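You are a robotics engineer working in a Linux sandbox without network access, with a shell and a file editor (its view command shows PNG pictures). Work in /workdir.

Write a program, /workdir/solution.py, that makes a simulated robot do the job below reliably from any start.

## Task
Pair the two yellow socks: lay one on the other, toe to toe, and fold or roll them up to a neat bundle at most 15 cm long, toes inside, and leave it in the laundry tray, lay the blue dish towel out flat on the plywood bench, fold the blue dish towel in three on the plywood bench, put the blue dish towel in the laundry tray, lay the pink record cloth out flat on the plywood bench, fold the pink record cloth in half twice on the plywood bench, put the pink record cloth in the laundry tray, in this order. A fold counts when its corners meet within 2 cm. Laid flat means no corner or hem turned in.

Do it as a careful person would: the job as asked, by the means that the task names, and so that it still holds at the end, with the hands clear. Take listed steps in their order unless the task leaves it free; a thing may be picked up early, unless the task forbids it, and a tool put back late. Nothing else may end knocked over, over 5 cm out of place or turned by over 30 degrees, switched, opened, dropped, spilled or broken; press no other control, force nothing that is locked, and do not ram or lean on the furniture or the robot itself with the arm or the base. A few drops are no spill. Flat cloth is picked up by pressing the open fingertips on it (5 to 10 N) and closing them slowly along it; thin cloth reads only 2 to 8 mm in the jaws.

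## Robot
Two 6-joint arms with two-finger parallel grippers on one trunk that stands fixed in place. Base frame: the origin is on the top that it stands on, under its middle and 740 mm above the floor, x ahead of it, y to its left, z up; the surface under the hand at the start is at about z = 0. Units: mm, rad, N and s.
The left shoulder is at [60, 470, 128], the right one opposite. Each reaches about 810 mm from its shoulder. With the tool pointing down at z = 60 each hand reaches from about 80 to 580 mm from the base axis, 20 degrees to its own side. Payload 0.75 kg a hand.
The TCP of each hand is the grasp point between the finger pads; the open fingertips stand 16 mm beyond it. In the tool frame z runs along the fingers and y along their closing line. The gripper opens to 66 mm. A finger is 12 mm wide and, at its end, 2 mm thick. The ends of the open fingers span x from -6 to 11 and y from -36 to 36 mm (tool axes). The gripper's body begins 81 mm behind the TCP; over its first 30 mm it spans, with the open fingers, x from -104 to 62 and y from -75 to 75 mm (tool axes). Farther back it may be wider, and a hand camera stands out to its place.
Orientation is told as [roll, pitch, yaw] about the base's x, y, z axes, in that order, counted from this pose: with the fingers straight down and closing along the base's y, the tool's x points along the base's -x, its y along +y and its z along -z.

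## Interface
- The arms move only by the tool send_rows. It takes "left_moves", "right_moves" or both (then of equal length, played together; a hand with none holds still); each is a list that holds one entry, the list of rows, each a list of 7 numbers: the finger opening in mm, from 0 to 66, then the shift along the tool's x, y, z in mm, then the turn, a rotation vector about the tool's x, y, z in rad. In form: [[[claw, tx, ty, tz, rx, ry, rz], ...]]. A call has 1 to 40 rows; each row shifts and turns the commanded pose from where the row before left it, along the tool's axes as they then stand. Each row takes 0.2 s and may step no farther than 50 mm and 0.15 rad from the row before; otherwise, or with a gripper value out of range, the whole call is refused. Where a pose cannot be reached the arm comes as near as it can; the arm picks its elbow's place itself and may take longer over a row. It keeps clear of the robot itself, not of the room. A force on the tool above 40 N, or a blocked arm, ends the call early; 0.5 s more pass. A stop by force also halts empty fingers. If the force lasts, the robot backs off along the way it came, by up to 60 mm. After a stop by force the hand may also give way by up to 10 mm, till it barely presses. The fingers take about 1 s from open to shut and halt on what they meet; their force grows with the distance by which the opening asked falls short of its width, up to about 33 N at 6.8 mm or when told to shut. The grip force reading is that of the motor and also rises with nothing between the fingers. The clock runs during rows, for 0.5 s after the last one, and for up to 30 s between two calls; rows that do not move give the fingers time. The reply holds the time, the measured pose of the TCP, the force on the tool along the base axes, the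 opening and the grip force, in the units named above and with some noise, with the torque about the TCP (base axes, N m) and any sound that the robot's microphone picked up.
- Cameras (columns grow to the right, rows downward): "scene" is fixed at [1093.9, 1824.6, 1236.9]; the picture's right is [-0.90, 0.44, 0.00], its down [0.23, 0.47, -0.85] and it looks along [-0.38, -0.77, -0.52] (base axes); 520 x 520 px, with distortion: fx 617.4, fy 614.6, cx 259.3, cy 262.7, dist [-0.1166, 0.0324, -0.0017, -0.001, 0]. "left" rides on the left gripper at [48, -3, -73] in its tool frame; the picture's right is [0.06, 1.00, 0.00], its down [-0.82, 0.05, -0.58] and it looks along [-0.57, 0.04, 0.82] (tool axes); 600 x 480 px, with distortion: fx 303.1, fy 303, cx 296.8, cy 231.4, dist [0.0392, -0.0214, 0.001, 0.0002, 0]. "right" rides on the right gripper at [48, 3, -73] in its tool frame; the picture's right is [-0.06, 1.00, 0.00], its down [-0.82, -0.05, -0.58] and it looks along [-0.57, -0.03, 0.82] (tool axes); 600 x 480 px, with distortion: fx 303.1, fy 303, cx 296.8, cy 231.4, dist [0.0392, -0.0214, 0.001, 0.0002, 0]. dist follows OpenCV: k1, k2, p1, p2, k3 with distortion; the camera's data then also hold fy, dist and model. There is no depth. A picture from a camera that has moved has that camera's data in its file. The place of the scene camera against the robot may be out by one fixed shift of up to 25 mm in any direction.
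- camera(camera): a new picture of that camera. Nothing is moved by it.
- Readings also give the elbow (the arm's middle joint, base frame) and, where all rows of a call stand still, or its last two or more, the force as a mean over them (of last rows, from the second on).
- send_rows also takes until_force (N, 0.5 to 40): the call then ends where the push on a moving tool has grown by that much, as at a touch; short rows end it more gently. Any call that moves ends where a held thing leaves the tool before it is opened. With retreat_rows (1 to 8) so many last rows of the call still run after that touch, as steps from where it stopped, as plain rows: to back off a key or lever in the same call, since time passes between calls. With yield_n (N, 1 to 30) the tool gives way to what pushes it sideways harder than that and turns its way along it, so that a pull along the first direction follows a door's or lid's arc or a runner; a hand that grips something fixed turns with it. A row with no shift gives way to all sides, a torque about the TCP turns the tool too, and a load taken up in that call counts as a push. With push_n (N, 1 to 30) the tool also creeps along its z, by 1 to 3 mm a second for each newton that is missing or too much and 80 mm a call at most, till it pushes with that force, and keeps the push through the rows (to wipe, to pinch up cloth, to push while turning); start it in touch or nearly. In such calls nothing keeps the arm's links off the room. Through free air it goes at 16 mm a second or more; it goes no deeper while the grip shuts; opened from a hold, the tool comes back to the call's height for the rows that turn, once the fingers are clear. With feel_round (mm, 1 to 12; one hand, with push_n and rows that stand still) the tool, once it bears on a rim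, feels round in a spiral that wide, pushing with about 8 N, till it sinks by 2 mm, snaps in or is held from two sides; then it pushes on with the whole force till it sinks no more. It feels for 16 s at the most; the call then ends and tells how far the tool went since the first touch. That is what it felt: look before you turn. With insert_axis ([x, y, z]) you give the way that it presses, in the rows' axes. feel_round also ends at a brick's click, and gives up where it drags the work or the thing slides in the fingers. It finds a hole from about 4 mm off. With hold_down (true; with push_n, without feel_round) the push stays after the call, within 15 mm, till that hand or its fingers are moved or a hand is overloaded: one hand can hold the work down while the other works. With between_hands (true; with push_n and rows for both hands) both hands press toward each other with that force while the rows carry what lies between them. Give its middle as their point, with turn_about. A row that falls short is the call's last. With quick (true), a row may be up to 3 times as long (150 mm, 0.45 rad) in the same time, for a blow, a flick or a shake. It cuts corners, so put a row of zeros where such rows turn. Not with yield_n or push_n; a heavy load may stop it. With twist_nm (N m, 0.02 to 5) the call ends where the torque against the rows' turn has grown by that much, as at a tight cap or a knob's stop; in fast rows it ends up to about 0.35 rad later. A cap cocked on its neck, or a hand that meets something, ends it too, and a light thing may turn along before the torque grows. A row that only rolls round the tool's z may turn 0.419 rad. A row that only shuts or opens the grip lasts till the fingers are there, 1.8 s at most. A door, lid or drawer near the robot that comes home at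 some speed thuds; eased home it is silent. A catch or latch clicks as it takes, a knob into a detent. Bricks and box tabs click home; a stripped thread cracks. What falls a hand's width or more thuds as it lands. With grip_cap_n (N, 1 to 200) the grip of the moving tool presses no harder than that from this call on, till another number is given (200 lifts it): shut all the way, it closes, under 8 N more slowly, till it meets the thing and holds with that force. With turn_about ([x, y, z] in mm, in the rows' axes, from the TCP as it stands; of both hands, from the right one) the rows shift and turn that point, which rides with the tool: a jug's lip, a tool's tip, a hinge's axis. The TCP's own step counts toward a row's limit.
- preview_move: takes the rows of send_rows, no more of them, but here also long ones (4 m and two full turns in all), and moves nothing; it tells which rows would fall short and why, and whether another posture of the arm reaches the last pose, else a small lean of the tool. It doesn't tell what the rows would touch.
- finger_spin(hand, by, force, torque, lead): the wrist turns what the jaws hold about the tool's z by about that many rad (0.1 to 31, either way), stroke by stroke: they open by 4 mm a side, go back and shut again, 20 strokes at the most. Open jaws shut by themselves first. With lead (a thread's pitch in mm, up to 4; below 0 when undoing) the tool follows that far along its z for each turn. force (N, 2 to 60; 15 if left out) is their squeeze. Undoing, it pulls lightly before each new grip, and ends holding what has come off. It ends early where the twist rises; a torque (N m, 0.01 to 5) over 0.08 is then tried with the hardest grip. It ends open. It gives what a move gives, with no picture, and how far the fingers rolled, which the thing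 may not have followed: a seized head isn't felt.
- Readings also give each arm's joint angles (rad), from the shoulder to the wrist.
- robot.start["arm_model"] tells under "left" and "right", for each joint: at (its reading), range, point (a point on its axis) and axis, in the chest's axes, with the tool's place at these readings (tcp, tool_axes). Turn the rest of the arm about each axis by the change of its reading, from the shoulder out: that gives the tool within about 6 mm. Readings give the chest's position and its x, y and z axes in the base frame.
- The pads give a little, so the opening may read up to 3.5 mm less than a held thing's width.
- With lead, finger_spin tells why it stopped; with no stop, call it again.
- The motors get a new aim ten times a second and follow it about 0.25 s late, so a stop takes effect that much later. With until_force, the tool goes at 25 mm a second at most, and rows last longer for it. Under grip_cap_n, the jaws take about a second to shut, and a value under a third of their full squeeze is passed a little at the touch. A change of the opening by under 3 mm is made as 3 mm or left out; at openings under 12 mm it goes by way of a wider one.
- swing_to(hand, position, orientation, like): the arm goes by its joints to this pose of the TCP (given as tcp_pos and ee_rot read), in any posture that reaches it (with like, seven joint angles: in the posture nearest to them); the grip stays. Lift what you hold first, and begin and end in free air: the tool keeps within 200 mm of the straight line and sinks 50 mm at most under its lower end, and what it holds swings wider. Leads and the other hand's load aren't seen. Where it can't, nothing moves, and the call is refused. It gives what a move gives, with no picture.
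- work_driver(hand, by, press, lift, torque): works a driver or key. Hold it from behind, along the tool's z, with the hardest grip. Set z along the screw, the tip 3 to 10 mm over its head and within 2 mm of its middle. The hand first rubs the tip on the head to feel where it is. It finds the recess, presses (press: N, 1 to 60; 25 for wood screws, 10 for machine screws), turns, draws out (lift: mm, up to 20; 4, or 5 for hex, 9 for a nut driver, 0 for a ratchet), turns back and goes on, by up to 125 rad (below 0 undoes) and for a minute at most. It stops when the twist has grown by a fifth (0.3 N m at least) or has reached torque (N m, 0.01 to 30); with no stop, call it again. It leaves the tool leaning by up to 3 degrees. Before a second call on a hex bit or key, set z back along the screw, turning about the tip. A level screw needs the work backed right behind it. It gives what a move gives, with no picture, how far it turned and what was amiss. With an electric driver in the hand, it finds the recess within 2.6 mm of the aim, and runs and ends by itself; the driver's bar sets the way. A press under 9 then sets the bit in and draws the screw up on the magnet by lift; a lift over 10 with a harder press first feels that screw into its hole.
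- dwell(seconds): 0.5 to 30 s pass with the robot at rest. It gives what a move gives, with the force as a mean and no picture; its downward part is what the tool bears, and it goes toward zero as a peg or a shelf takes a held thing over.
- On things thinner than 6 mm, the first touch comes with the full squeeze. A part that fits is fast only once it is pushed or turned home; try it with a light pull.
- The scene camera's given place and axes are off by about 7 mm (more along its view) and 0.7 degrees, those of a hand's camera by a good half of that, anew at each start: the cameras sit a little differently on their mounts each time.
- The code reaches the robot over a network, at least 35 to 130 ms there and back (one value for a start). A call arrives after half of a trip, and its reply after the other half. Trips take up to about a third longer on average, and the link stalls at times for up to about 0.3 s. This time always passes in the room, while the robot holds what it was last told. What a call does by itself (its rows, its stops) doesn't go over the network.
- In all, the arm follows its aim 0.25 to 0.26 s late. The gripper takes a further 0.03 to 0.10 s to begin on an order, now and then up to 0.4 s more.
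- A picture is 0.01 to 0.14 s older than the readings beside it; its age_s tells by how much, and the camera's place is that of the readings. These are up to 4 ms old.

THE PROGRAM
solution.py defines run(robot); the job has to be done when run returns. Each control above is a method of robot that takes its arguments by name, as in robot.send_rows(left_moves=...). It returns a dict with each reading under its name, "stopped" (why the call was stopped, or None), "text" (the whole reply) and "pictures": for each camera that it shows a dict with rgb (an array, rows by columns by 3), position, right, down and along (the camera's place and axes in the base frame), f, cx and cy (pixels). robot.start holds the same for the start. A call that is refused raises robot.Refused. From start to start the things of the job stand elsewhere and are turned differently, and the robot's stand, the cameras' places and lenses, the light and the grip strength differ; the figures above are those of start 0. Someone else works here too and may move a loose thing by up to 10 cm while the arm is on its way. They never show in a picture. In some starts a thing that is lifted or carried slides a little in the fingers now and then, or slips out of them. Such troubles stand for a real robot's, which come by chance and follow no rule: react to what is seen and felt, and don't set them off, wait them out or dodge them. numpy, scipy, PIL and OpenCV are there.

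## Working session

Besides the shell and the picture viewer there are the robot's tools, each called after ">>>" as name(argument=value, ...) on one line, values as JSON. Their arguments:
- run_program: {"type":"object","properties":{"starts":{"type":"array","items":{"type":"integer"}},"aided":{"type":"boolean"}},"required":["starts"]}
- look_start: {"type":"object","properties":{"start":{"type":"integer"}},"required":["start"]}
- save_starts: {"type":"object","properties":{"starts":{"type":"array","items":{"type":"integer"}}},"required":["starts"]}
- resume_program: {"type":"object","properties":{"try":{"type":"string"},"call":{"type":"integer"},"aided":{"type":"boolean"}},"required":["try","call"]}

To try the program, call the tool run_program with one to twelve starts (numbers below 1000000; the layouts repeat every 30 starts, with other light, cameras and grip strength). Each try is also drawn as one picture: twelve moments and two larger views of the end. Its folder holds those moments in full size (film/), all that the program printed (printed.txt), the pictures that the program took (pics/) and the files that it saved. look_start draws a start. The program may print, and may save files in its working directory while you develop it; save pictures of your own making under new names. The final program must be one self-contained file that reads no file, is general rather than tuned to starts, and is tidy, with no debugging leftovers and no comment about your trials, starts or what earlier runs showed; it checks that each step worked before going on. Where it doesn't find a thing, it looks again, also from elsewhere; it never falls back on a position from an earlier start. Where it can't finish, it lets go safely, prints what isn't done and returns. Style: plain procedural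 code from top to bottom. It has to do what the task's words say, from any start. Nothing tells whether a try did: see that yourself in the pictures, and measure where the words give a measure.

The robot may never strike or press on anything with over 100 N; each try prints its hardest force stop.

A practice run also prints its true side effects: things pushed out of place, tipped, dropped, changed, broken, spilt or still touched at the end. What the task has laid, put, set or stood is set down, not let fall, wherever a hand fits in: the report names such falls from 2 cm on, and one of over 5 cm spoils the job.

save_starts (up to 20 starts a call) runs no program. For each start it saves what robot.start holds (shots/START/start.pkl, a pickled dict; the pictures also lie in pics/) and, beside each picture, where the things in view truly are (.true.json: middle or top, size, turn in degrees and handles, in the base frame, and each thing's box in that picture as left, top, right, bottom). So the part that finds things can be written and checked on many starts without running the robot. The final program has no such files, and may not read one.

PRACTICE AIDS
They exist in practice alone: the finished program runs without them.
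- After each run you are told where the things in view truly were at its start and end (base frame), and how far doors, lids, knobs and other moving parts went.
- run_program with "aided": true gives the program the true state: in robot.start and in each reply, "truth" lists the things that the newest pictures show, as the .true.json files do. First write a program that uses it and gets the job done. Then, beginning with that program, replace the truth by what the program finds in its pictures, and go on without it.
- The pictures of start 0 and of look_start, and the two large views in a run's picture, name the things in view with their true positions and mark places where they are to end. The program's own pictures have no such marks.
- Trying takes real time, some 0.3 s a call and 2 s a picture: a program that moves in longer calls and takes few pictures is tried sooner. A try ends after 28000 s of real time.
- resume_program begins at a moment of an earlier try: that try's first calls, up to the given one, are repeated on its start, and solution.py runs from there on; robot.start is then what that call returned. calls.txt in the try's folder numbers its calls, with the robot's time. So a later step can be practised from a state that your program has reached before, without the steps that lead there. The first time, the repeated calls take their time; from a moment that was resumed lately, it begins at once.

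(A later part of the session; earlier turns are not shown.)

>>> run_program(starts=[241,243,245,253,257,265,242,244,247,249,252,261], aided=true)

```text
start 241: the program ran to its end; ended at 541 s after 397 calls; force stops 0; side effects: wash dish is still touched; picture: runs/042_start241/film.png
truly, at the start (base frame, mm): wash tray top [484.0, 447.0, 4.0], turned 89.0 degrees; yellow sock middle [315.0, 64.0, 3.0], its own corners (two of the hem, then the upper outer ends) [[381.0, -108.0, 6.0], [232.0, 45.0, 2.0], [302.0, 258.0, 2.0], [372.0, 230.0, 6.0]], the middle of its top edge [330.0, 37.0, 2.0], 100% lying open; yellow sock middle [182.0, 188.0, 14.0], its own corners (two of the hem, then the upper outer ends) [[134.0, 213.0, 8.0], [235.0, 166.0, 1.0], [249.0, 213.0, 2.0], [240.0, 151.0, 13.0]], the middle of its top edge [151.0, 176.0, 22.0], 38% lying open; blue dish towel middle [578.0, -303.0, 24.0], its own corners [[550.0, -447.0, 1.0], [510.0, -336.0, 1.0], [518.0, -180.0, 1.0], [544.0, -315.0, 45.0]], 21% lying open; plywood bench top [310.0, 50.0, 0.0], turned 90.0 degrees; pink record cloth middle [273.0, -266.0, 16.0], its own corners [[313.0, -353.0, 1.0], [290.0, -291.0, 1.0], [306.0, -155.0, 1.0], [298.0, -281.0, 20.0]], 26% lying open; laundry tray middle [484.0, 447.0, 18.0], turned 89.0 degrees
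truly, at the end (base frame, mm): wash tray top [484.0, 447.0, 4.0], turned 89.0 degrees; yellow sock middle [566.0, 537.0, 16.0], its own corners (two of the hem, then the upper outer ends) [[610.0, 516.0, 5.0], [565.0, 508.0, 16.0], [498.0, 515.0, 6.0], [547.0, 539.0, 5.0]], the middle of its top edge [600.0, 555.0, 18.0], 39% lying open; yellow sock middle [579.0, 520.0, 42.0], its own corners (two of the hem, then the upper outer ends) [[557.0, 488.0, 18.0], [615.0, 554.0, 20.0], [569.0, 564.0, 17.0], [630.0, 561.0, 24.0]], the middle of its top edge [570.0, 508.0, 44.0], 31% lying open; blue dish towel middle [380.0, -112.0, 8.0], its own corners [[303.0, 115.0, 1.0], [280.0, -147.0, 5.0], [529.0, -297.0, 12.0], [476.0, -85.0, 1.0]], 44% lying open; plywood bench top [310.0, 50.0, 0.0], turned 90.0 degrees; pink record cloth middle [291.0, -431.0, 16.0], its own corners [[313.0, -491.0, 1.0], [302.0, -464.0, 1.0], [329.0, -425.0, 1.0], [327.0, -449.0, 48.0]], 24% lying open; laundry tray middle [484.0, 447.0, 18.0], turned 89.0 degrees
crashed, see log

start 243: the program ran to its end; ended at 541 s after 391 calls; force stops 0; side effects: none; picture: runs/042_start243/film.png
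truly, at the start (base frame, mm): wash tray top [482.0, 432.0, 4.0], turned 89.0 degrees; yellow sock middle [574.0, 20.0, 3.0], its own corners (two of the hem, then the upper outer ends) [[475.0, 176.0, 6.0], [652.0, 54.0, 2.0], [625.0, -168.0, 3.0], [550.0, -154.0, 6.0]], the middle of its top edge [554.0, 43.0, 2.0], 100% lying open; yellow sock middle [196.0, 193.0, 14.0], its own corners (two of the hem, then the upper outer ends) [[148.0, 222.0, 7.0], [247.0, 167.0, 1.0], [264.0, 214.0, 2.0], [251.0, 152.0, 13.0]], the middle of its top edge [164.0, 183.0, 22.0], 38% lying open; blue dish towel middle [578.0, -303.0, 24.0], its own corners [[550.0, -447.0, 1.0], [510.0, -336.0, 1.0], [518.0, -180.0, 1.0], [544.0, -315.0, 45.0]], 21% lying open; plywood bench top [310.0, 50.0, 0.0], turned 90.0 degrees; pink record cloth middle [342.0, -282.0, 15.0], its own corners [[399.0, -364.0, 1.0], [377.0, -295.0, 1.0], [386.0, -165.0, 1.0], [351.0, -285.0, 37.0]], 32% lying open; laundry tray middle [482.0, 432.0, 18.0], turned 89.0 degrees; teal mailer left inner wall middle [300.0, -428.0, -168.0], turned to 0.0 degrees (shut 90.0, open 0.0)
truly, at the end (base frame, mm): wash tray top [482.0, 432.0, 4.0], turned 89.0 degrees; yellow sock middle [551.0, 510.0, 18.0], its own corners (two of the hem, then the upper outer ends) [[503.0, 504.0, 7.0], [606.0, 537.0, 19.0], [570.0, 509.0, 5.0], [512.0, 473.0, 8.0]], the middle of its top edge [556.0, 478.0, 42.0], 33% lying open; yellow sock middle [569.0, 521.0, 41.0], its own corners (two of the hem, then the upper outer ends) [[503.0, 504.0, 35.0], [606.0, 548.0, 18.0], [567.0, 554.0, 18.0], [616.0, 561.0, 15.0]], the middle of its top edge [562.0, 497.0, 44.0], 33% lying open; blue dish towel middle [461.0, -171.0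, 11.0], its own corners [[309.0, -65.0, 6.0], [357.0, -150.0, 16.0], [409.0, -294.0, 9.0], [496.0, -100.0, 29.0]], 37% lying open; plywood bench top [310.0, 50.0, 0.0], turned 90.0 degrees; pink record cloth middle [283.0, -429.0, 17.0], its own corners [[367.0, -449.0, 1.0], [334.0, -408.0, 1.0], [322.0, -416.0, 3.0], [252.0, -375.0, 16.0]], 26% lying open; laundry tray middle [482.0, 432.0, 18.0], turned 89.0 degrees; small white button middle [365.0, -275.0, -297.0], turned 90.0 degrees; teal mailer left inner wall middle [300.0, -428.0, -168.0], turned to 0.0 degrees (shut 90.0, open 0.0)
truly, parts that move: teal mailer left inner wall turns from 90 (shut) to 0 (open) degrees: 0 at the start, 0 to 0 on the way, 0 at the end
crashed, see log

start 245: the program ran to its end; ended at 541 s after 399 calls; force stops 0; side effects: none; picture: runs/042_start245/film.png
truly, at the start (base frame, mm): wash tray top [443.0, 432.0, 4.0], turned 87.0 degrees; yellow sock middle [524.0, 21.0, 3.0], its own corners (two of the hem, then the upper outer ends) [[427.0, 178.0, 6.0], [602.0, 54.0, 2.0], [572.0, -168.0, 3.0], [498.0, -154.0, 6.0]], the middle of its top edge [505.0, 44.0, 2.0], 100% lying open; yellow sock middle [117.0, 182.0, 14.0], its own corners (two of the hem, then the upper outer ends) [[78.0, 221.0, 8.0], [160.0, 144.0, 1.0], [188.0, 186.0, 2.0], [160.0, 129.0, 13.0]], the middle of its top edge [83.0, 180.0, 22.0], 37% lying open; blue dish towel middle [528.0, -303.0, 24.0], its own corners [[500.0, -447.0, 1.0], [460.0, -336.0, 1.0], [468.0, -180.0, 1.0], [494.0, -315.0, 45.0]], 21% lying open; plywood bench top [260.0, 50.0, 0.0], turned 90.0 degrees; pink record cloth middle [261.0, -319.0, 17.0], its own corners [[316.0, -392.0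, 1.0], [273.0, -332.0, 1.0], [293.0, -203.0, 1.0], [304.0, -331.0, 21.0]], 26% lying open; laundry tray middle [443.0, 432.0, 18.0], turned 87.0 degrees; teal mailer left inner wall middle [250.0, -428.0, -168.0], turned to 0.0 degrees (shut 90.0, open 0.0)
truly, at the end (base frame, mm): wash tray top [443.0, 432.0, 4.0], turned 87.0 degrees; yellow sock middle [522.0, 512.0, 19.0], its own corners (two of the hem, then the upper outer ends) [[469.0, 507.0, 9.0], [556.0, 515.0, 33.0], [557.0, 551.0, 6.0], [493.0, 520.0, 6.0]], the middle of its top edge [496.0, 488.0, 34.0], 28% lying open; yellow sock middle [527.0, 522.0, 40.0], its own corners (two of the hem, then the upper outer ends) [[458.0, 484.0, 12.0], [571.0, 532.0, 15.0], [534.0, 547.0, 9.0], [580.0, 554.0, 6.0]], the middle of its top edge [525.0, 505.0, 41.0], 37% lying open; blue dish towel middle [382.0, 17.0, 2.0], its own corners [[586.0, -117.0, 10.0], [574.0, 155.0, 9.0], [177.0, 148.0, 11.0], [204.0, -100.0, 16.0]], 97% lying open; plywood bench top [260.0, 50.0, 0.0], turned 90.0 degrees; pink record cloth middle [289.0, -443.0, 18.0], its own corners [[274.0, -471.0, 1.0], [345.0, -477.0, 1.0], [361.0, -358.0, 9.0], [341.0, -464.0, 28.0]], 23% lying open; laundry tray middle [443.0, 432.0, 18.0], turned 87.0 degrees
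truly, parts that move: teal mailer left inner wall turns from 90 (shut) to 0 (open) degrees: 0 at the start, 0 to 0 on the way, 0 at the end
crashed, see log

start 253: the program ran to its end; ended at 541 s after 398 calls; force stops 0; side effects: none; picture: runs/042_start253/film.png
truly, at the start (base frame, mm): wash tray top [415.0, 445.0, 4.0], turned 80.0 degrees; yellow sock middle [365.0, 35.0, 3.0], its own corners (two of the hem, then the upper outer ends) [[277.0, 198.0, 6.0], [445.0, 62.0, 2.0], [399.0, -157.0, 3.0], [327.0, -137.0, 7.0]], the middle of its top edge [347.0, 59.0, 2.0], 100% lying open; yellow sock middle [205.0, 112.0, 13.0], its own corners (two of the hem, then the upper outer ends) [[155.0, 134.0, 7.0], [259.0, 93.0, 1.0], [270.0, 142.0, 2.0], [266.0, 78.0, 12.0]], the middle of its top edge [175.0, 99.0, 22.0], 38% lying open; blue dish towel middle [578.0, -303.0, 24.0], its own corners [[550.0, -447.0, 1.0], [510.0, -336.0, 1.0], [518.0, -180.0, 1.0], [544.0, -315.0, 45.0]], 21% lying open; plywood bench top [310.0, 50.0, 0.0], turned 90.0 degrees; pink record cloth middle [357.0, -270.0, 18.0], its own corners [[412.0, -351.0, 1.0], [387.0, -287.0, 1.0], [376.0, -149.0, 7.0], [377.0, -267.0, 34.0]], 27% lying open; laundry tray middle [415.0, 445.0, 18.0], turned 80.0 degrees; teal mailer left inner wall middle [300.0, -428.0, -168.0], turned to 0.0 degrees (shut 90.0, open 0.0)
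truly, at the end (base frame, mm): wash tray top [415.0, 445.0, 4.0], turned 80.0 degrees; yellow sock middle [507.0, 508.0, 15.0], its own corners (two of the hem, then the upper outer ends) [[446.0, 463.0, 12.0], [518.0, 556.0, 5.0], [550.0, 483.0, 7.0], [501.0, 451.0, 10.0]], the middle of its top edge [485.0, 512.0, 27.0], 50% lying open; yellow sock middle [514.0, 505.0, 40.0], its own corners (two of the hem, then the upper outer ends) [[493.0, 477.0, 23.0], [539.0, 537.0, 14.0], [505.0, 546.0, 32.0], [555.0, 552.0, 22.0]], the middle of its top edge [513.0, 485.0, 41.0], 31% lying open; blue dish towel middle [393.0, 48.0, 2.0], its own corners [[569.0, -125.0, 1.0], [609.0, 139.0, 13.0], [213.0, 221.0, 2.0], [174.0, -48.0, 19.0]], 98% lying open; plywood bench top [310.0, 50.0, 0.0], turned 90.0 degrees; pink record cloth middle [290.0, -445.0, 16.0], its own corners [[326.0, -478.0, 1.0], [349.0, -464.0, 1.0], [342.0, -460.0, 1.0], [299.0, -422.0, 41.0]], 21% lying open; laundry tray middle [415.0, 445.0, 18.0], turned 80.0 degrees
truly, parts that move: teal mailer left inner wall turns from 90 (shut) to 0 (open) degrees: 0 at the start, 0 to 0 on the way, 0 at the end
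crashed, see log

start 257: the program ran to its end; ended at 540 s after 428 calls; force stops 0; side effects: none; picture: runs/042_start257/film.png
truly, at the start (base frame, mm): wash tray top [468.0, 443.0, 4.0], turned 93.0 degrees; yellow sock middle [525.0, 30.0, 3.0], its own corners (two of the hem, then the upper outer ends) [[600.0, -140.0, 6.0], [443.0, 9.0, 2.0], [504.0, 224.0, 3.0], [575.0, 199.0, 6.0]], the middle of its top edge [541.0, 5.0, 2.0], 100% lying open; yellow sock middle [197.0, 210.0, 14.0], its own corners (two of the hem, then the upper outer ends) [[157.0, 248.0, 8.0], [240.0, 173.0, 1.0], [268.0, 215.0, 2.0], [241.0, 157.0, 13.0]], the middle of its top edge [163.0, 208.0, 22.0], 38% lying open; blue dish towel middle [582.0, -310.0, 22.0], its own corners [[515.0, -436.0, 5.0], [494.0, -341.0, 1.0], [530.0, -189.0, 1.0], [620.0, -286.0, 58.0]], 22% lying open; plywood bench top [310.0, 50.0, 0.0], turned 90.0 degrees; pink record cloth middle [364.0, -304.0, 16.0], its own corners [[441.0, -351.0, 2.0], [386.0, -320.0, 1.0], [351.0, -151.0, 1.0], [409.0, -333.0, 28.0]], 32% lying open; laundry tray middle [468.0, 443.0, 18.0], turned 93.0 degrees; teal mailer left inner wall middle [300.0, -428.0, -168.0], turned to 0.0 degrees (shut 90.0, open 0.0)
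truly, at the end (base frame, mm): wash tray top [553.0, 33.0, 4.0], turned 91.0 degrees; yellow sock middle [631.0, 116.0, 16.0], its own corners (two of the hem, then the upper outer ends) [[690.0, 90.0, 5.0], [604.0, 93.0, 23.0], [567.0, 116.0, 6.0], [614.0, 130.0, 5.0]], the middle of its top edge [659.0, 113.0, 29.0], 36% lying open; yellow sock middle [637.0, 125.0, 40.0], its own corners (two of the hem, then the upper outer ends) [[592.0, 90.0, 33.0], [691.0, 140.0, 18.0], [652.0, 157.0, 6.0], [705.0, 142.0, 21.0]], the middle of its top edge [622.0, 109.0, 41.0], 33% lying open; blue dish towel middle [457.0, 37.0, 7.0], its own corners [[383.0, -100.0, 5.0], [386.0, 173.0, 12.0], [537.0, 172.0, 10.0], [529.0, -99.0, 18.0]], 37% lying open; pink record cloth middle [277.0, -420.0, 17.0], its own corners [[310.0, -508.0, 1.0], [300.0, -432.0, 1.0], [300.0, -407.0, 5.0], [328.0, -470.0, 17.0]], 21% lying open; laundry tray middle [553.0, 33.0, 18.0], turned 91.0 degrees; teal mailer left inner wall middle [300.0, -428.0, -168.0], turned to 0.0 degrees (shut 90.0, open 0.0)
truly, parts that move: teal mailer left inner wall turns from 90 (shut) to 0 (open) degrees: 0 at the start, 0 to 0 on the way, 0 at the end
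crashed, see log

start 265: the program ran to its end; ended at 542 s after 394 calls; force stops 0; side effects: wash dish is still touched; picture: runs/042_start265/film.png
truly, at the start (base frame, mm): wash tray top [431.0, 454.0, 4.0], turned 84.0 degrees; yellow sock middle [574.0, 12.0, 3.0], its own corners (two of the hem, then the upper outer ends) [[471.0, -141.0, 7.0], [650.0, -24.0, 2.0], [629.0, 199.0, 3.0], [555.0, 187.0, 6.0]], the middle of its top edge [553.0, -10.0, 2.0], 100% lying open; yellow sock middle [218.0, 205.0, 14.0], its own corners (two of the hem, then the upper outer ends) [[176.0, 241.0, 8.0], [264.0, 171.0, 1.0], [289.0, 214.0, 2.0], [266.0, 155.0, 13.0]], the middle of its top edge [185.0, 201.0, 22.0], 38% lying open; blue dish towel middle [578.0, -303.0, 24.0], its own corners [[550.0, -447.0, 1.0], [510.0, -336.0, 1.0], [518.0, -180.0, 1.0], [544.0, -315.0, 45.0]], 21% lying open; plywood bench top [310.0, 50.0, 0.0], turned 90.0 degrees; pink record cloth middle [333.0, -305.0, 16.0], its own corners [[415.0, -371.0, 1.0], [369.0, -303.0, 1.0], [332.0, -212.0, 1.0], [334.0, -292.0, 18.0]], 30% lying open; laundry tray middle [431.0, 454.0, 18.0], turned 84.0 degrees
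truly, at the end (base frame, mm): wash tray top [452.0, 453.0, 4.0], turned 87.0 degrees; yellow sock middle [515.0, 548.0, 18.0], its own corners (two of the hem, then the upper outer ends) [[466.0, 525.0, 5.0], [584.0, 596.0, 7.0], [506.0, 522.0, 6.0], [529.0, 558.0, 6.0]], the middle of its top edge [512.0, 562.0, 36.0], 35% lying open; yellow sock middle [552.0, 537.0, 31.0], its own corners (two of the hem, then the upper outer ends) [[499.0, 505.0, 37.0], [596.0, 574.0, 9.0], [561.0, 601.0, 30.0], [616.0, 575.0, 11.0]], the middle of its top edge [543.0, 517.0, 28.0], 35% lying open; blue dish towel middle [471.0, 100.0, 11.0], its own corners [[531.0, -114.0, 35.0], [502.0, 135.0, 8.0], [281.0, 189.0, 1.0], [425.0, 122.0, 45.0]], 32% lying open; plywood bench top [310.0, 50.0, 0.0], turned 90.0 degrees; pink record cloth middle [284.0, -425.0, 19.0], its own corners [[324.0, -439.0, 1.0], [304.0, -446.0, 1.0], [347.0, -385.0, 1.0], [234.0, -394.0, 38.0]], 23% lying open; laundry tray middle [452.0, 453.0, 18.0], turned 87.0 degrees
crashed, see log

start 242: the program ran to its end; ended at 541 s after 393 calls; force stops 0; side effects: wash cloth is still touched; picture: runs/042_start242/film.png
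truly, at the start (base frame, mm): wash tray top [403.0, 449.0, 4.0], turned 88.0 degrees; yellow sock middle [574.0, 43.0, 3.0], its own corners (two of the hem, then the upper outer ends) [[477.0, -115.0, 6.0], [652.0, 10.0, 2.0], [621.0, 232.0, 3.0], [547.0, 217.0, 6.0]], the middle of its top edge [555.0, 20.0, 2.0], 100% lying open; yellow sock middle [216.0, 204.0, 14.0], its own corners (two of the hem, then the upper outer ends) [[177.0, 242.0, 8.0], [259.0, 167.0, 1.0], [287.0, 208.0, 2.0], [260.0, 151.0, 13.0]], the middle of its top edge [182.0, 202.0, 22.0], 38% lying open; blue dish towel middle [578.0, -303.0, 24.0], its own corners [[550.0, -447.0, 1.0], [510.0, -336.0, 1.0], [518.0, -180.0, 1.0], [544.0, -315.0, 45.0]], 21% lying open; plywood bench top [310.0, 50.0, 0.0], turned 90.0 degrees; pink record cloth middle [297.0, -268.0, 14.0], its own corners [[346.0, -355.0, 1.0], [317.0, -284.0, 1.0], [329.0, -150.0, 1.0], [301.0, -263.0, 36.0]], 27% lying open; laundry tray middle [403.0, 449.0, 18.0], turned 88.0 degrees; teal mailer left inner wall middle [300.0, -428.0, -168.0], turned to 0.0 degrees (shut 90.0, open 0.0)
truly, at the end (base frame, mm): wash tray top [403.0, 449.0, 4.0], turned 88.0 degrees; yellow sock middle [460.0, 539.0, 18.0], its own corners (two of the hem, then the upper outer ends) [[448.0, 476.0, 5.0], [510.0, 570.0, 5.0], [487.0, 548.0, 5.0], [433.0, 525.0, 8.0]], the middle of its top edge [444.0, 535.0, 43.0], 33% lying open; yellow sock middle [486.0, 542.0, 39.0], its own corners (two of the hem, then the upper outer ends) [[429.0, 552.0, 16.0], [532.0, 571.0, 26.0], [507.0, 570.0, 20.0], [548.0, 576.0, 24.0]], the middle of its top edge [469.0, 517.0, 37.0], 33% lying open; blue dish towel middle [313.0, 487.0, 36.0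], its own corners [[251.0, 428.0, 5.0], [314.0, 461.0, 5.0], [322.0, 470.0, 13.0], [246.0, 441.0, 40.0]], 14% lying open; plywood bench top [310.0, 50.0, 0.0], turned 90.0 degrees; pink record cloth middle [377.0, -34.0, 4.0], its own corners [[319.0, -136.0, 20.0], [322.0, -163.0, 5.0], [272.0, 64.0, 10.0], [377.0, 82.0, 3.0]], 53% lying open; laundry tray middle [403.0, 449.0, 18.0], turned 88.0 degrees; teal mailer left inner wall middle [300.0, -428.0, -168.0], turned to 0.0 degrees (shut 90.0, open 0.0); small green button middle [365.0, -340.0, -297.0], turned 90.0 degrees; stick parts board middle [300.0, -340.0, -308.0], turned 90.0 degrees
truly, parts that move: teal mailer left inner wall turns from 90 (shut) to 0 (open) degrees: 0 at the start, 0 to 0 on the way, 0 at the end
crashed, see log

start 244: the program ran to its end; ended at 542 s after 395 calls; force stops 0; side effects: none; picture: runs/042_start244/film.png
truly, at the start (base frame, mm): wash tray top [386.0, 456.0, 4.0], turned 91.0 degrees; yellow sock middle [575.0, 12.0, 3.0], its own corners (two of the hem, then the upper outer ends) [[501.0, -158.0, 6.0], [657.0, -9.0, 2.0], [594.0, 206.0, 2.0], [523.0, 180.0, 6.0]], the middle of its top edge [559.0, -14.0, 3.0], 100% lying open; yellow sock middle [182.0, 181.0, 14.0], its own corners (two of the hem, then the upper outer ends) [[131.0, 202.0, 7.0], [237.0, 165.0, 1.0], [246.0, 214.0, 2.0], [244.0, 151.0, 13.0]], the middle of its top edge [153.0, 166.0, 22.0], 39% lying open; blue dish towel middle [578.0, -303.0, 24.0], its own corners [[550.0, -447.0, 1.0], [510.0, -336.0, 1.0], [518.0, -180.0, 1.0], [544.0, -315.0, 45.0]], 21% lying open; plywood bench top [310.0, 50.0, 0.0], turned 90.0 degrees; pink record cloth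 middle [335.0, -289.0, 14.0], its own corners [[418.0, -360.0, 1.0], [374.0, -311.0, 1.0], [328.0, -147.0, 1.0], [316.0, -234.0, 29.0]], 32% lying open; laundry tray middle [386.0, 456.0, 18.0], turned 91.0 degrees
truly, at the end (base frame, mm): wash tray top [386.0, 456.0, 4.0], turned 91.0 degrees; yellow sock middle [449.0, 543.0, 17.0], its own corners (two of the hem, then the upper outer ends) [[461.0, 484.0, 5.0], [481.0, 575.0, 15.0], [430.0, 539.0, 5.0], [432.0, 512.0, 5.0]], the middle of its top edge [465.0, 499.0, 17.0], 34% lying open; yellow sock middle [473.0, 534.0, 39.0], its own corners (two of the hem, then the upper outer ends) [[444.0, 526.0, 33.0], [503.0, 563.0, 22.0], [462.0, 571.0, 33.0], [518.0, 574.0, 8.0]], the middle of its top edge [468.0, 526.0, 33.0], 28% lying open; blue dish towel middle [292.0, 498.0, 31.0], its own corners [[268.0, 462.0, 5.0], [309.0, 488.0, 7.0], [282.0, 471.0, 5.0], [241.0, 454.0, 60.0]], 18% lying open; plywood bench top [310.0, 50.0, 0.0], turned 90.0 degrees; pink record cloth middle [239.0, 12.0, 8.0], its own corners [[274.0, 131.0, 4.0], [198.0, -77.0, 2.0], [321.0, -127.0, 8.0], [322.0, 118.0, 1.0]], 56% lying open; laundry tray middle [386.0, 456.0, 18.0], turned 91.0 degrees
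crashed, see log

start 247: the program ran to its end; ended at 444 s after 323 calls; force stops 0; side effects: none; picture: runs/042_start247/film.png
truly, at the start (base frame, mm): wash tray top [501.0, 439.0, 4.0], turned 95.0 degrees; yellow sock middle [525.0, 51.0, 3.0], its own corners (two of the hem, then the upper outer ends) [[610.0, 216.0, 6.0], [445.0, 77.0, 2.0], [493.0, -142.0, 3.0], [566.0, -121.0, 6.0]], the middle of its top edge [543.0, 75.0, 2.0], 100% lying open; yellow sock middle [211.0, 156.0, 14.0], its own corners (two of the hem, then the upper outer ends) [[163.0, 184.0, 7.0], [262.0, 130.0, 1.0], [279.0, 177.0, 2.0], [266.0, 115.0, 13.0]], the middle of its top edge [179.0, 146.0, 22.0], 38% lying open; blue dish towel middle [578.0, -303.0, 24.0], its own corners [[550.0, -447.0, 1.0], [510.0, -336.0, 1.0], [518.0, -180.0, 1.0], [544.0, -315.0, 45.0]], 21% lying open; plywood bench top [310.0, 50.0, 0.0], turned 90.0 degrees; pink record cloth middle [358.0, -278.0, 14.0], its own corners [[409.0, -364.0, 1.0], [386.0, -307.0, 1.0], [420.0, -170.0, 1.0], [344.0, -284.0, 41.0]], 31% lying open; laundry tray middle [501.0, 439.0, 18.0], turned 95.0 degrees
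truly, at the end (base frame, mm): yellow sock middle [595.0, 525.0, 14.0], its own corners (two of the hem, then the upper outer ends) [[575.0, 505.0, 5.0], [548.0, 499.0, 7.0], [600.0, 472.0, 11.0], [632.0, 520.0, 5.0]], the middle of its top edge [611.0, 530.0, 17.0], 40% lying open; yellow sock middle [574.0, 527.0, 37.0], its own corners (two of the hem, then the upper outer ends) [[522.0, 531.0, 10.0], [620.0, 543.0, 23.0], [581.0, 559.0, 20.0], [630.0, 560.0, 33.0]], the middle of its top edge [566.0, 504.0, 32.0], 30% lying open; blue dish towel middle [396.0, 465.0, 33.0], its own corners [[351.0, 401.0, 5.0], [367.0, 472.0, 5.0], [325.0, 477.0, 9.0], [343.0, 474.0, 51.0]], 15% lying open; plywood bench top [310.0, 50.0, 0.0], turned 90.0 degrees; pink record cloth middle [582.0, 358.0, 7.0], its own corners [[517.0, 302.0, 6.0], [524.0, 291.0, 6.0], [529.0, 292.0, 14.0], [529.0, 292.0, 7.0]], 27% lying open; laundry tray middle [497.0, 435.0, 18.0], turned 93.0 degrees
truly, parts that move: teal mailer left inner wall turns from 90 (shut) to 0 (open) degrees: 0 at the start, 0 to 0 on the way, 0 at the end; teal mailer left wall top turns from 90 (shut) to 0 (open) degrees: 0 at the start, 0 to 0 on the way, 0 at the end; teal mailer left front ear turns from 90 (shut) to 0 (open) degrees: -0 at the start, -0 to -0 on the way, -0 at the end; teal mailer left outer wall turns from 90 (shut) to 0 (open) degrees: -0 at the start, -0 to -0 on the way, -0 at the end

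start 249: the program ran to its end; ended at 540 s after 393 calls; force stops 1, the hardest at 44 N; side effects: none; picture: runs/042_start249/film.png
truly, at the start (base frame, mm): wash tray top [444.0, 451.0, 4.0], turned 97.0 degrees; yellow sock middle [315.0, 40.0, 3.0], its own corners (two of the hem, then the upper outer ends) [[404.0, -123.0, 6.0], [235.0, 13.0, 2.0], [280.0, 232.0, 2.0], [353.0, 213.0, 6.0]], the middle of its top edge [333.0, 16.0, 2.0], 100% lying open; yellow sock middle [212.0, 234.0, 14.0], its own corners (two of the hem, then the upper outer ends) [[172.0, 271.0, 8.0], [256.0, 197.0, 1.0], [283.0, 239.0, 2.0], [257.0, 182.0, 13.0]], the middle of its top edge [178.0, 231.0, 22.0], 38% lying open; blue dish towel middle [578.0, -303.0, 24.0], its own corners [[550.0, -447.0, 1.0], [510.0, -336.0, 1.0], [518.0, -180.0, 1.0], [544.0, -315.0, 45.0]], 21% lying open; plywood bench top [310.0, 50.0, 0.0], turned 90.0 degrees; pink record cloth middle [341.0, -262.0, 16.0], its own corners [[390.0, -341.0, 1.0], [353.0, -278.0, 1.0], [363.0, -149.0, 1.0], [358.0, -271.0, 32.0]], 26% lying open; laundry tray middle [444.0, 451.0, 18.0], turned 97.0 degrees
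truly, at the end (base frame, mm): wash tray top [437.0, 449.0, 4.0], turned 97.0 degrees; yellow sock middle [508.0, 555.0, 17.0], its own corners (two of the hem, then the upper outer ends) [[534.0, 577.0, 5.0], [490.0, 538.0, 23.0], [447.0, 542.0, 6.0], [502.0, 573.0, 6.0]], the middle of its top edge [521.0, 566.0, 20.0], 34% lying open; yellow sock middle [514.0, 539.0, 42.0], its own corners (two of the hem, then the upper outer ends) [[457.0, 536.0, 32.0], [570.0, 559.0, 30.0], [547.0, 572.0, 27.0], [586.0, 555.0, 34.0]], the middle of its top edge [495.0, 530.0, 35.0], 31% lying open; blue dish towel middle [335.0, 466.0, 29.0], its own corners [[301.0, 374.0, 5.0], [319.0, 425.0, 5.0], [270.0, 452.0, 5.0], [377.0, 435.0, 66.0]], 17% lying open; plywood bench top [310.0, 50.0, 0.0], turned 90.0 degrees; pink record cloth middle [304.0, 59.0, 2.0], its own corners [[415.0, -93.0, 1.0], [447.0, 158.0, 1.0], [201.0, 213.0, 1.0], [158.0, -46.0, 12.0]], 97% lying open; laundry tray middle [437.0, 449.0, 18.0], turned 97.0 degrees; teal mailer middle [300.0, -250.0, -168.0], turned 90.0 degrees; teal mailer left lid wing middle [137.0, -344.0, -168.0], turned to 0.0 degrees (shut 90.0, open 0.0); teal mailer left back ear middle [219.0, -353.0, -168.0], turned to 0.0 degrees (shut 90.0, open 0.0); teal mailer left outer wall middle [300.0, -363.0, -168.0], turned to -0.0 degrees (shut 90.0, open 0.0); teal mailer left front ear middle [381.0, -353.0, -168.0], turned to -0.0 degrees (shut 90.0, open 0.0); teal mailer left wall top middle [300.0, -396.0, -168.0], turned to 0.0 degrees (shut 90.0, open 0.0)
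truly, parts that move: teal mailer left inner wall turns from 90 (shut) to 0 (open) degrees: 0 at the start, 0 to 0 on the way, 0 at the end; teal mailer left wall top turns from 90 (shut) to 0 (open) degrees: 0 at the start, 0 to 0 on the way, 0 at the end; teal mailer left front ear turns from 90 (shut) to 0 (open) degrees: -0 at the start, -0 to -0 on the way, -0 at the end; teal mailer left outer wall turns from 90 (shut) to 0 (open) degrees: -0 at the start, -0 to -0 on the way, -0 at the end; teal mailer left back ear turns from 90 (shut) to 0 (open) degrees: 0 at the start, 0 to 0 on the way, 0 at the end; teal mailer left lid wing turns from 90 (shut) to 0 (open) degrees: 0 at the start, 0 to 0 on the way, 0 at the end
crashed, see log

start 252: the program ran to its end; ended at 540 s after 375 calls; force stops 0; side effects: none; picture: runs/042_start252/film.png
truly, at the start (base frame, mm): wash tray top [473.0, 428.0, 4.0], turned 81.0 degrees; yellow sock middle [315.0, 44.0, 3.0], its own corners (two of the hem, then the upper outer ends) [[406.0, -118.0, 6.0], [236.0, 15.0, 2.0], [277.0, 235.0, 3.0], [350.0, 216.0, 6.0]], the middle of its top edge [334.0, 20.0, 2.0], 100% lying open; yellow sock middle [190.0, 164.0, 14.0], its own corners (two of the hem, then the upper outer ends) [[139.0, 182.0, 8.0], [245.0, 149.0, 1.0], [253.0, 198.0, 2.0], [253.0, 135.0, 13.0]], the middle of its top edge [161.0, 148.0, 22.0], 38% lying open; blue dish towel middle [588.0, -308.0, 20.0], its own corners [[504.0, -436.0, 1.0], [505.0, -330.0, 1.0], [524.0, -198.0, 1.0], [713.0, -245.0, 1.0]], 26% lying open; plywood bench top [310.0, 50.0, 0.0], turned 90.0 degrees; pink record cloth middle [371.0, -327.0, 19.0], its own corners [[425.0, -409.0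, 1.0], [389.0, -344.0, 1.0], [380.0, -206.0, 1.0], [395.0, -341.0, 47.0]], 25% lying open; laundry tray middle [473.0, 428.0, 18.0], turned 81.0 degrees; teal mailer left inner wall middle [300.0, -428.0, -168.0], turned to 0.0 degrees (shut 90.0, open 0.0)
truly, at the end (base frame, mm): wash tray top [473.0, 428.0, 4.0], turned 81.0 degrees; yellow sock middle [572.0, 481.0, 37.0], its own corners (two of the hem, then the upper outer ends) [[549.0, 446.0, 10.0], [610.0, 523.0, 36.0], [567.0, 543.0, 32.0], [624.0, 526.0, 48.0]], the middle of its top edge [573.0, 459.0, 34.0], 35% lying open; blue dish towel middle [386.0, 482.0, 29.0], its own corners [[407.0, 414.0, 5.0], [327.0, 493.0, 5.0], [411.0, 558.0, 12.0], [489.0, 473.0, 5.0]], 19% lying open; plywood bench top [310.0, 50.0, 0.0], turned 90.0 degrees; pink record cloth middle [452.0, -102.0, 3.0], its own corners [[517.0, 84.0, 15.0], [334.0, -89.0, 1.0], [490.0, -295.0, 2.0], [387.0, -104.0, 1.0]], 49% lying open; laundry tray middle [473.0, 428.0, 18.0], turned 81.0 degrees; teal mailer left inner wall middle [300.0, -428.0, -168.0], turned to 0.0 degrees (shut 90.0, open 0.0); small white button middle [365.0, -275.0, -297.0], turned 90.0 degrees; small green button middle [365.0, -340.0, -297.0], turned 90.0 degrees; big button board middle [300.0, -90.0, -315.0], turned 90.0 degrees; stick parts board middle [300.0, -340.0, -308.0], turned 90.0 degrees
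truly, parts that move: teal mailer left inner wall turns from 90 (shut) to 0 (open) degrees: 0 at the start, 0 to 0 on the way, 0 at the end; teal mailer left wall top turns from 90 (shut) to 0 (open) degrees: 0 at the start, 0 to 0 on the way, 0 at the end; teal mailer left front ear turns from 90 (shut) to 0 (open) degrees: -0 at the start, -0 to -0 on the way, -0 at the end; teal mailer left outer wall turns from 90 (shut) to 0 (open) degrees: -0 at the start, -0 to -0 on the way, -0 at the end
crashed, see log

start 261: the program ran to its end; ended at 542 s after 358 calls; force stops 0; side effects: none; picture: runs/042_start261/film.png
truly, at the start (base frame, mm): wash tray top [445.0, 440.0, 4.0], turned 84.0 degrees; yellow sock middle [266.0, 6.0, 3.0], its own corners (two of the hem, then the upper outer ends) [[377.0, -144.0, 6.0], [191.0, -33.0, 2.0], [204.0, 190.0, 3.0], [279.0, 181.0, 6.0]], the middle of its top edge [288.0, -16.0, 2.0], 100% lying open; yellow sock middle [121.0, 193.0, 14.0], its own corners (two of the hem, then the upper outer ends) [[66.0, 196.0, 8.0], [178.0, 194.0, 1.0], [171.0, 244.0, 2.0], [189.0, 183.0, 13.0]], the middle of its top edge [97.0, 170.0, 22.0], 38% lying open; blue dish towel middle [528.0, -303.0, 24.0], its own corners [[500.0, -447.0, 1.0], [460.0, -336.0, 1.0], [468.0, -180.0, 1.0], [494.0, -315.0, 45.0]], 21% lying open; plywood bench top [260.0, 50.0, 0.0], turned 90.0 degrees; pink record cloth middle [313.0, -232.0, 18.0], its own corners [[343.0, -325.0, 1.0], [326.0, -236.0, 1.0], [379.0, -152.0, 1.0], [326.0, -293.0, 26.0]], 24% lying open; laundry tray middle [445.0, 440.0, 18.0], turned 84.0 degrees
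truly, at the end (base frame, mm): wash tray top [445.0, 440.0, 4.0], turned 84.0 degrees; yellow sock middle [541.0, 517.0, 17.0], its own corners (two of the hem, then the upper outer ends) [[566.0, 516.0, 5.0], [532.0, 506.0, 19.0], [487.0, 498.0, 6.0], [521.0, 544.0, 6.0]], the middle of its top edge [548.0, 546.0, 25.0], 33% lying open; yellow sock middle [553.0, 505.0, 47.0], its own corners (two of the hem, then the upper outer ends) [[533.0, 499.0, 31.0], [553.0, 521.0, 19.0], [510.0, 533.0, 51.0], [560.0, 547.0, 23.0]], the middle of its top edge [555.0, 486.0, 35.0], 24% lying open; blue dish towel middle [371.0, 492.0, 31.0], its own corners [[326.0, 421.0, 5.0], [388.0, 474.0, 5.0], [288.0, 542.0, 8.0], [358.0, 427.0, 45.0]], 20% lying open; plywood bench top [260.0, 50.0, 0.0], turned 90.0 degrees; pink record cloth middle [349.0, 51.0, 4.0], its own corners [[445.0, -99.0, 9.0], [201.0, -45.0, 1.0], [265.0, 207.0, 1.0], [431.0, 131.0, 30.0]], 86% lying open; laundry tray middle [445.0, 440.0, 18.0], turned 84.0 degrees
truly, parts that move: teal mailer left front ear turns from 90 (shut) to 0 (open) degrees: -0 at the start, -0 to -0 on the way, -0 at the end
crashed, see log
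```

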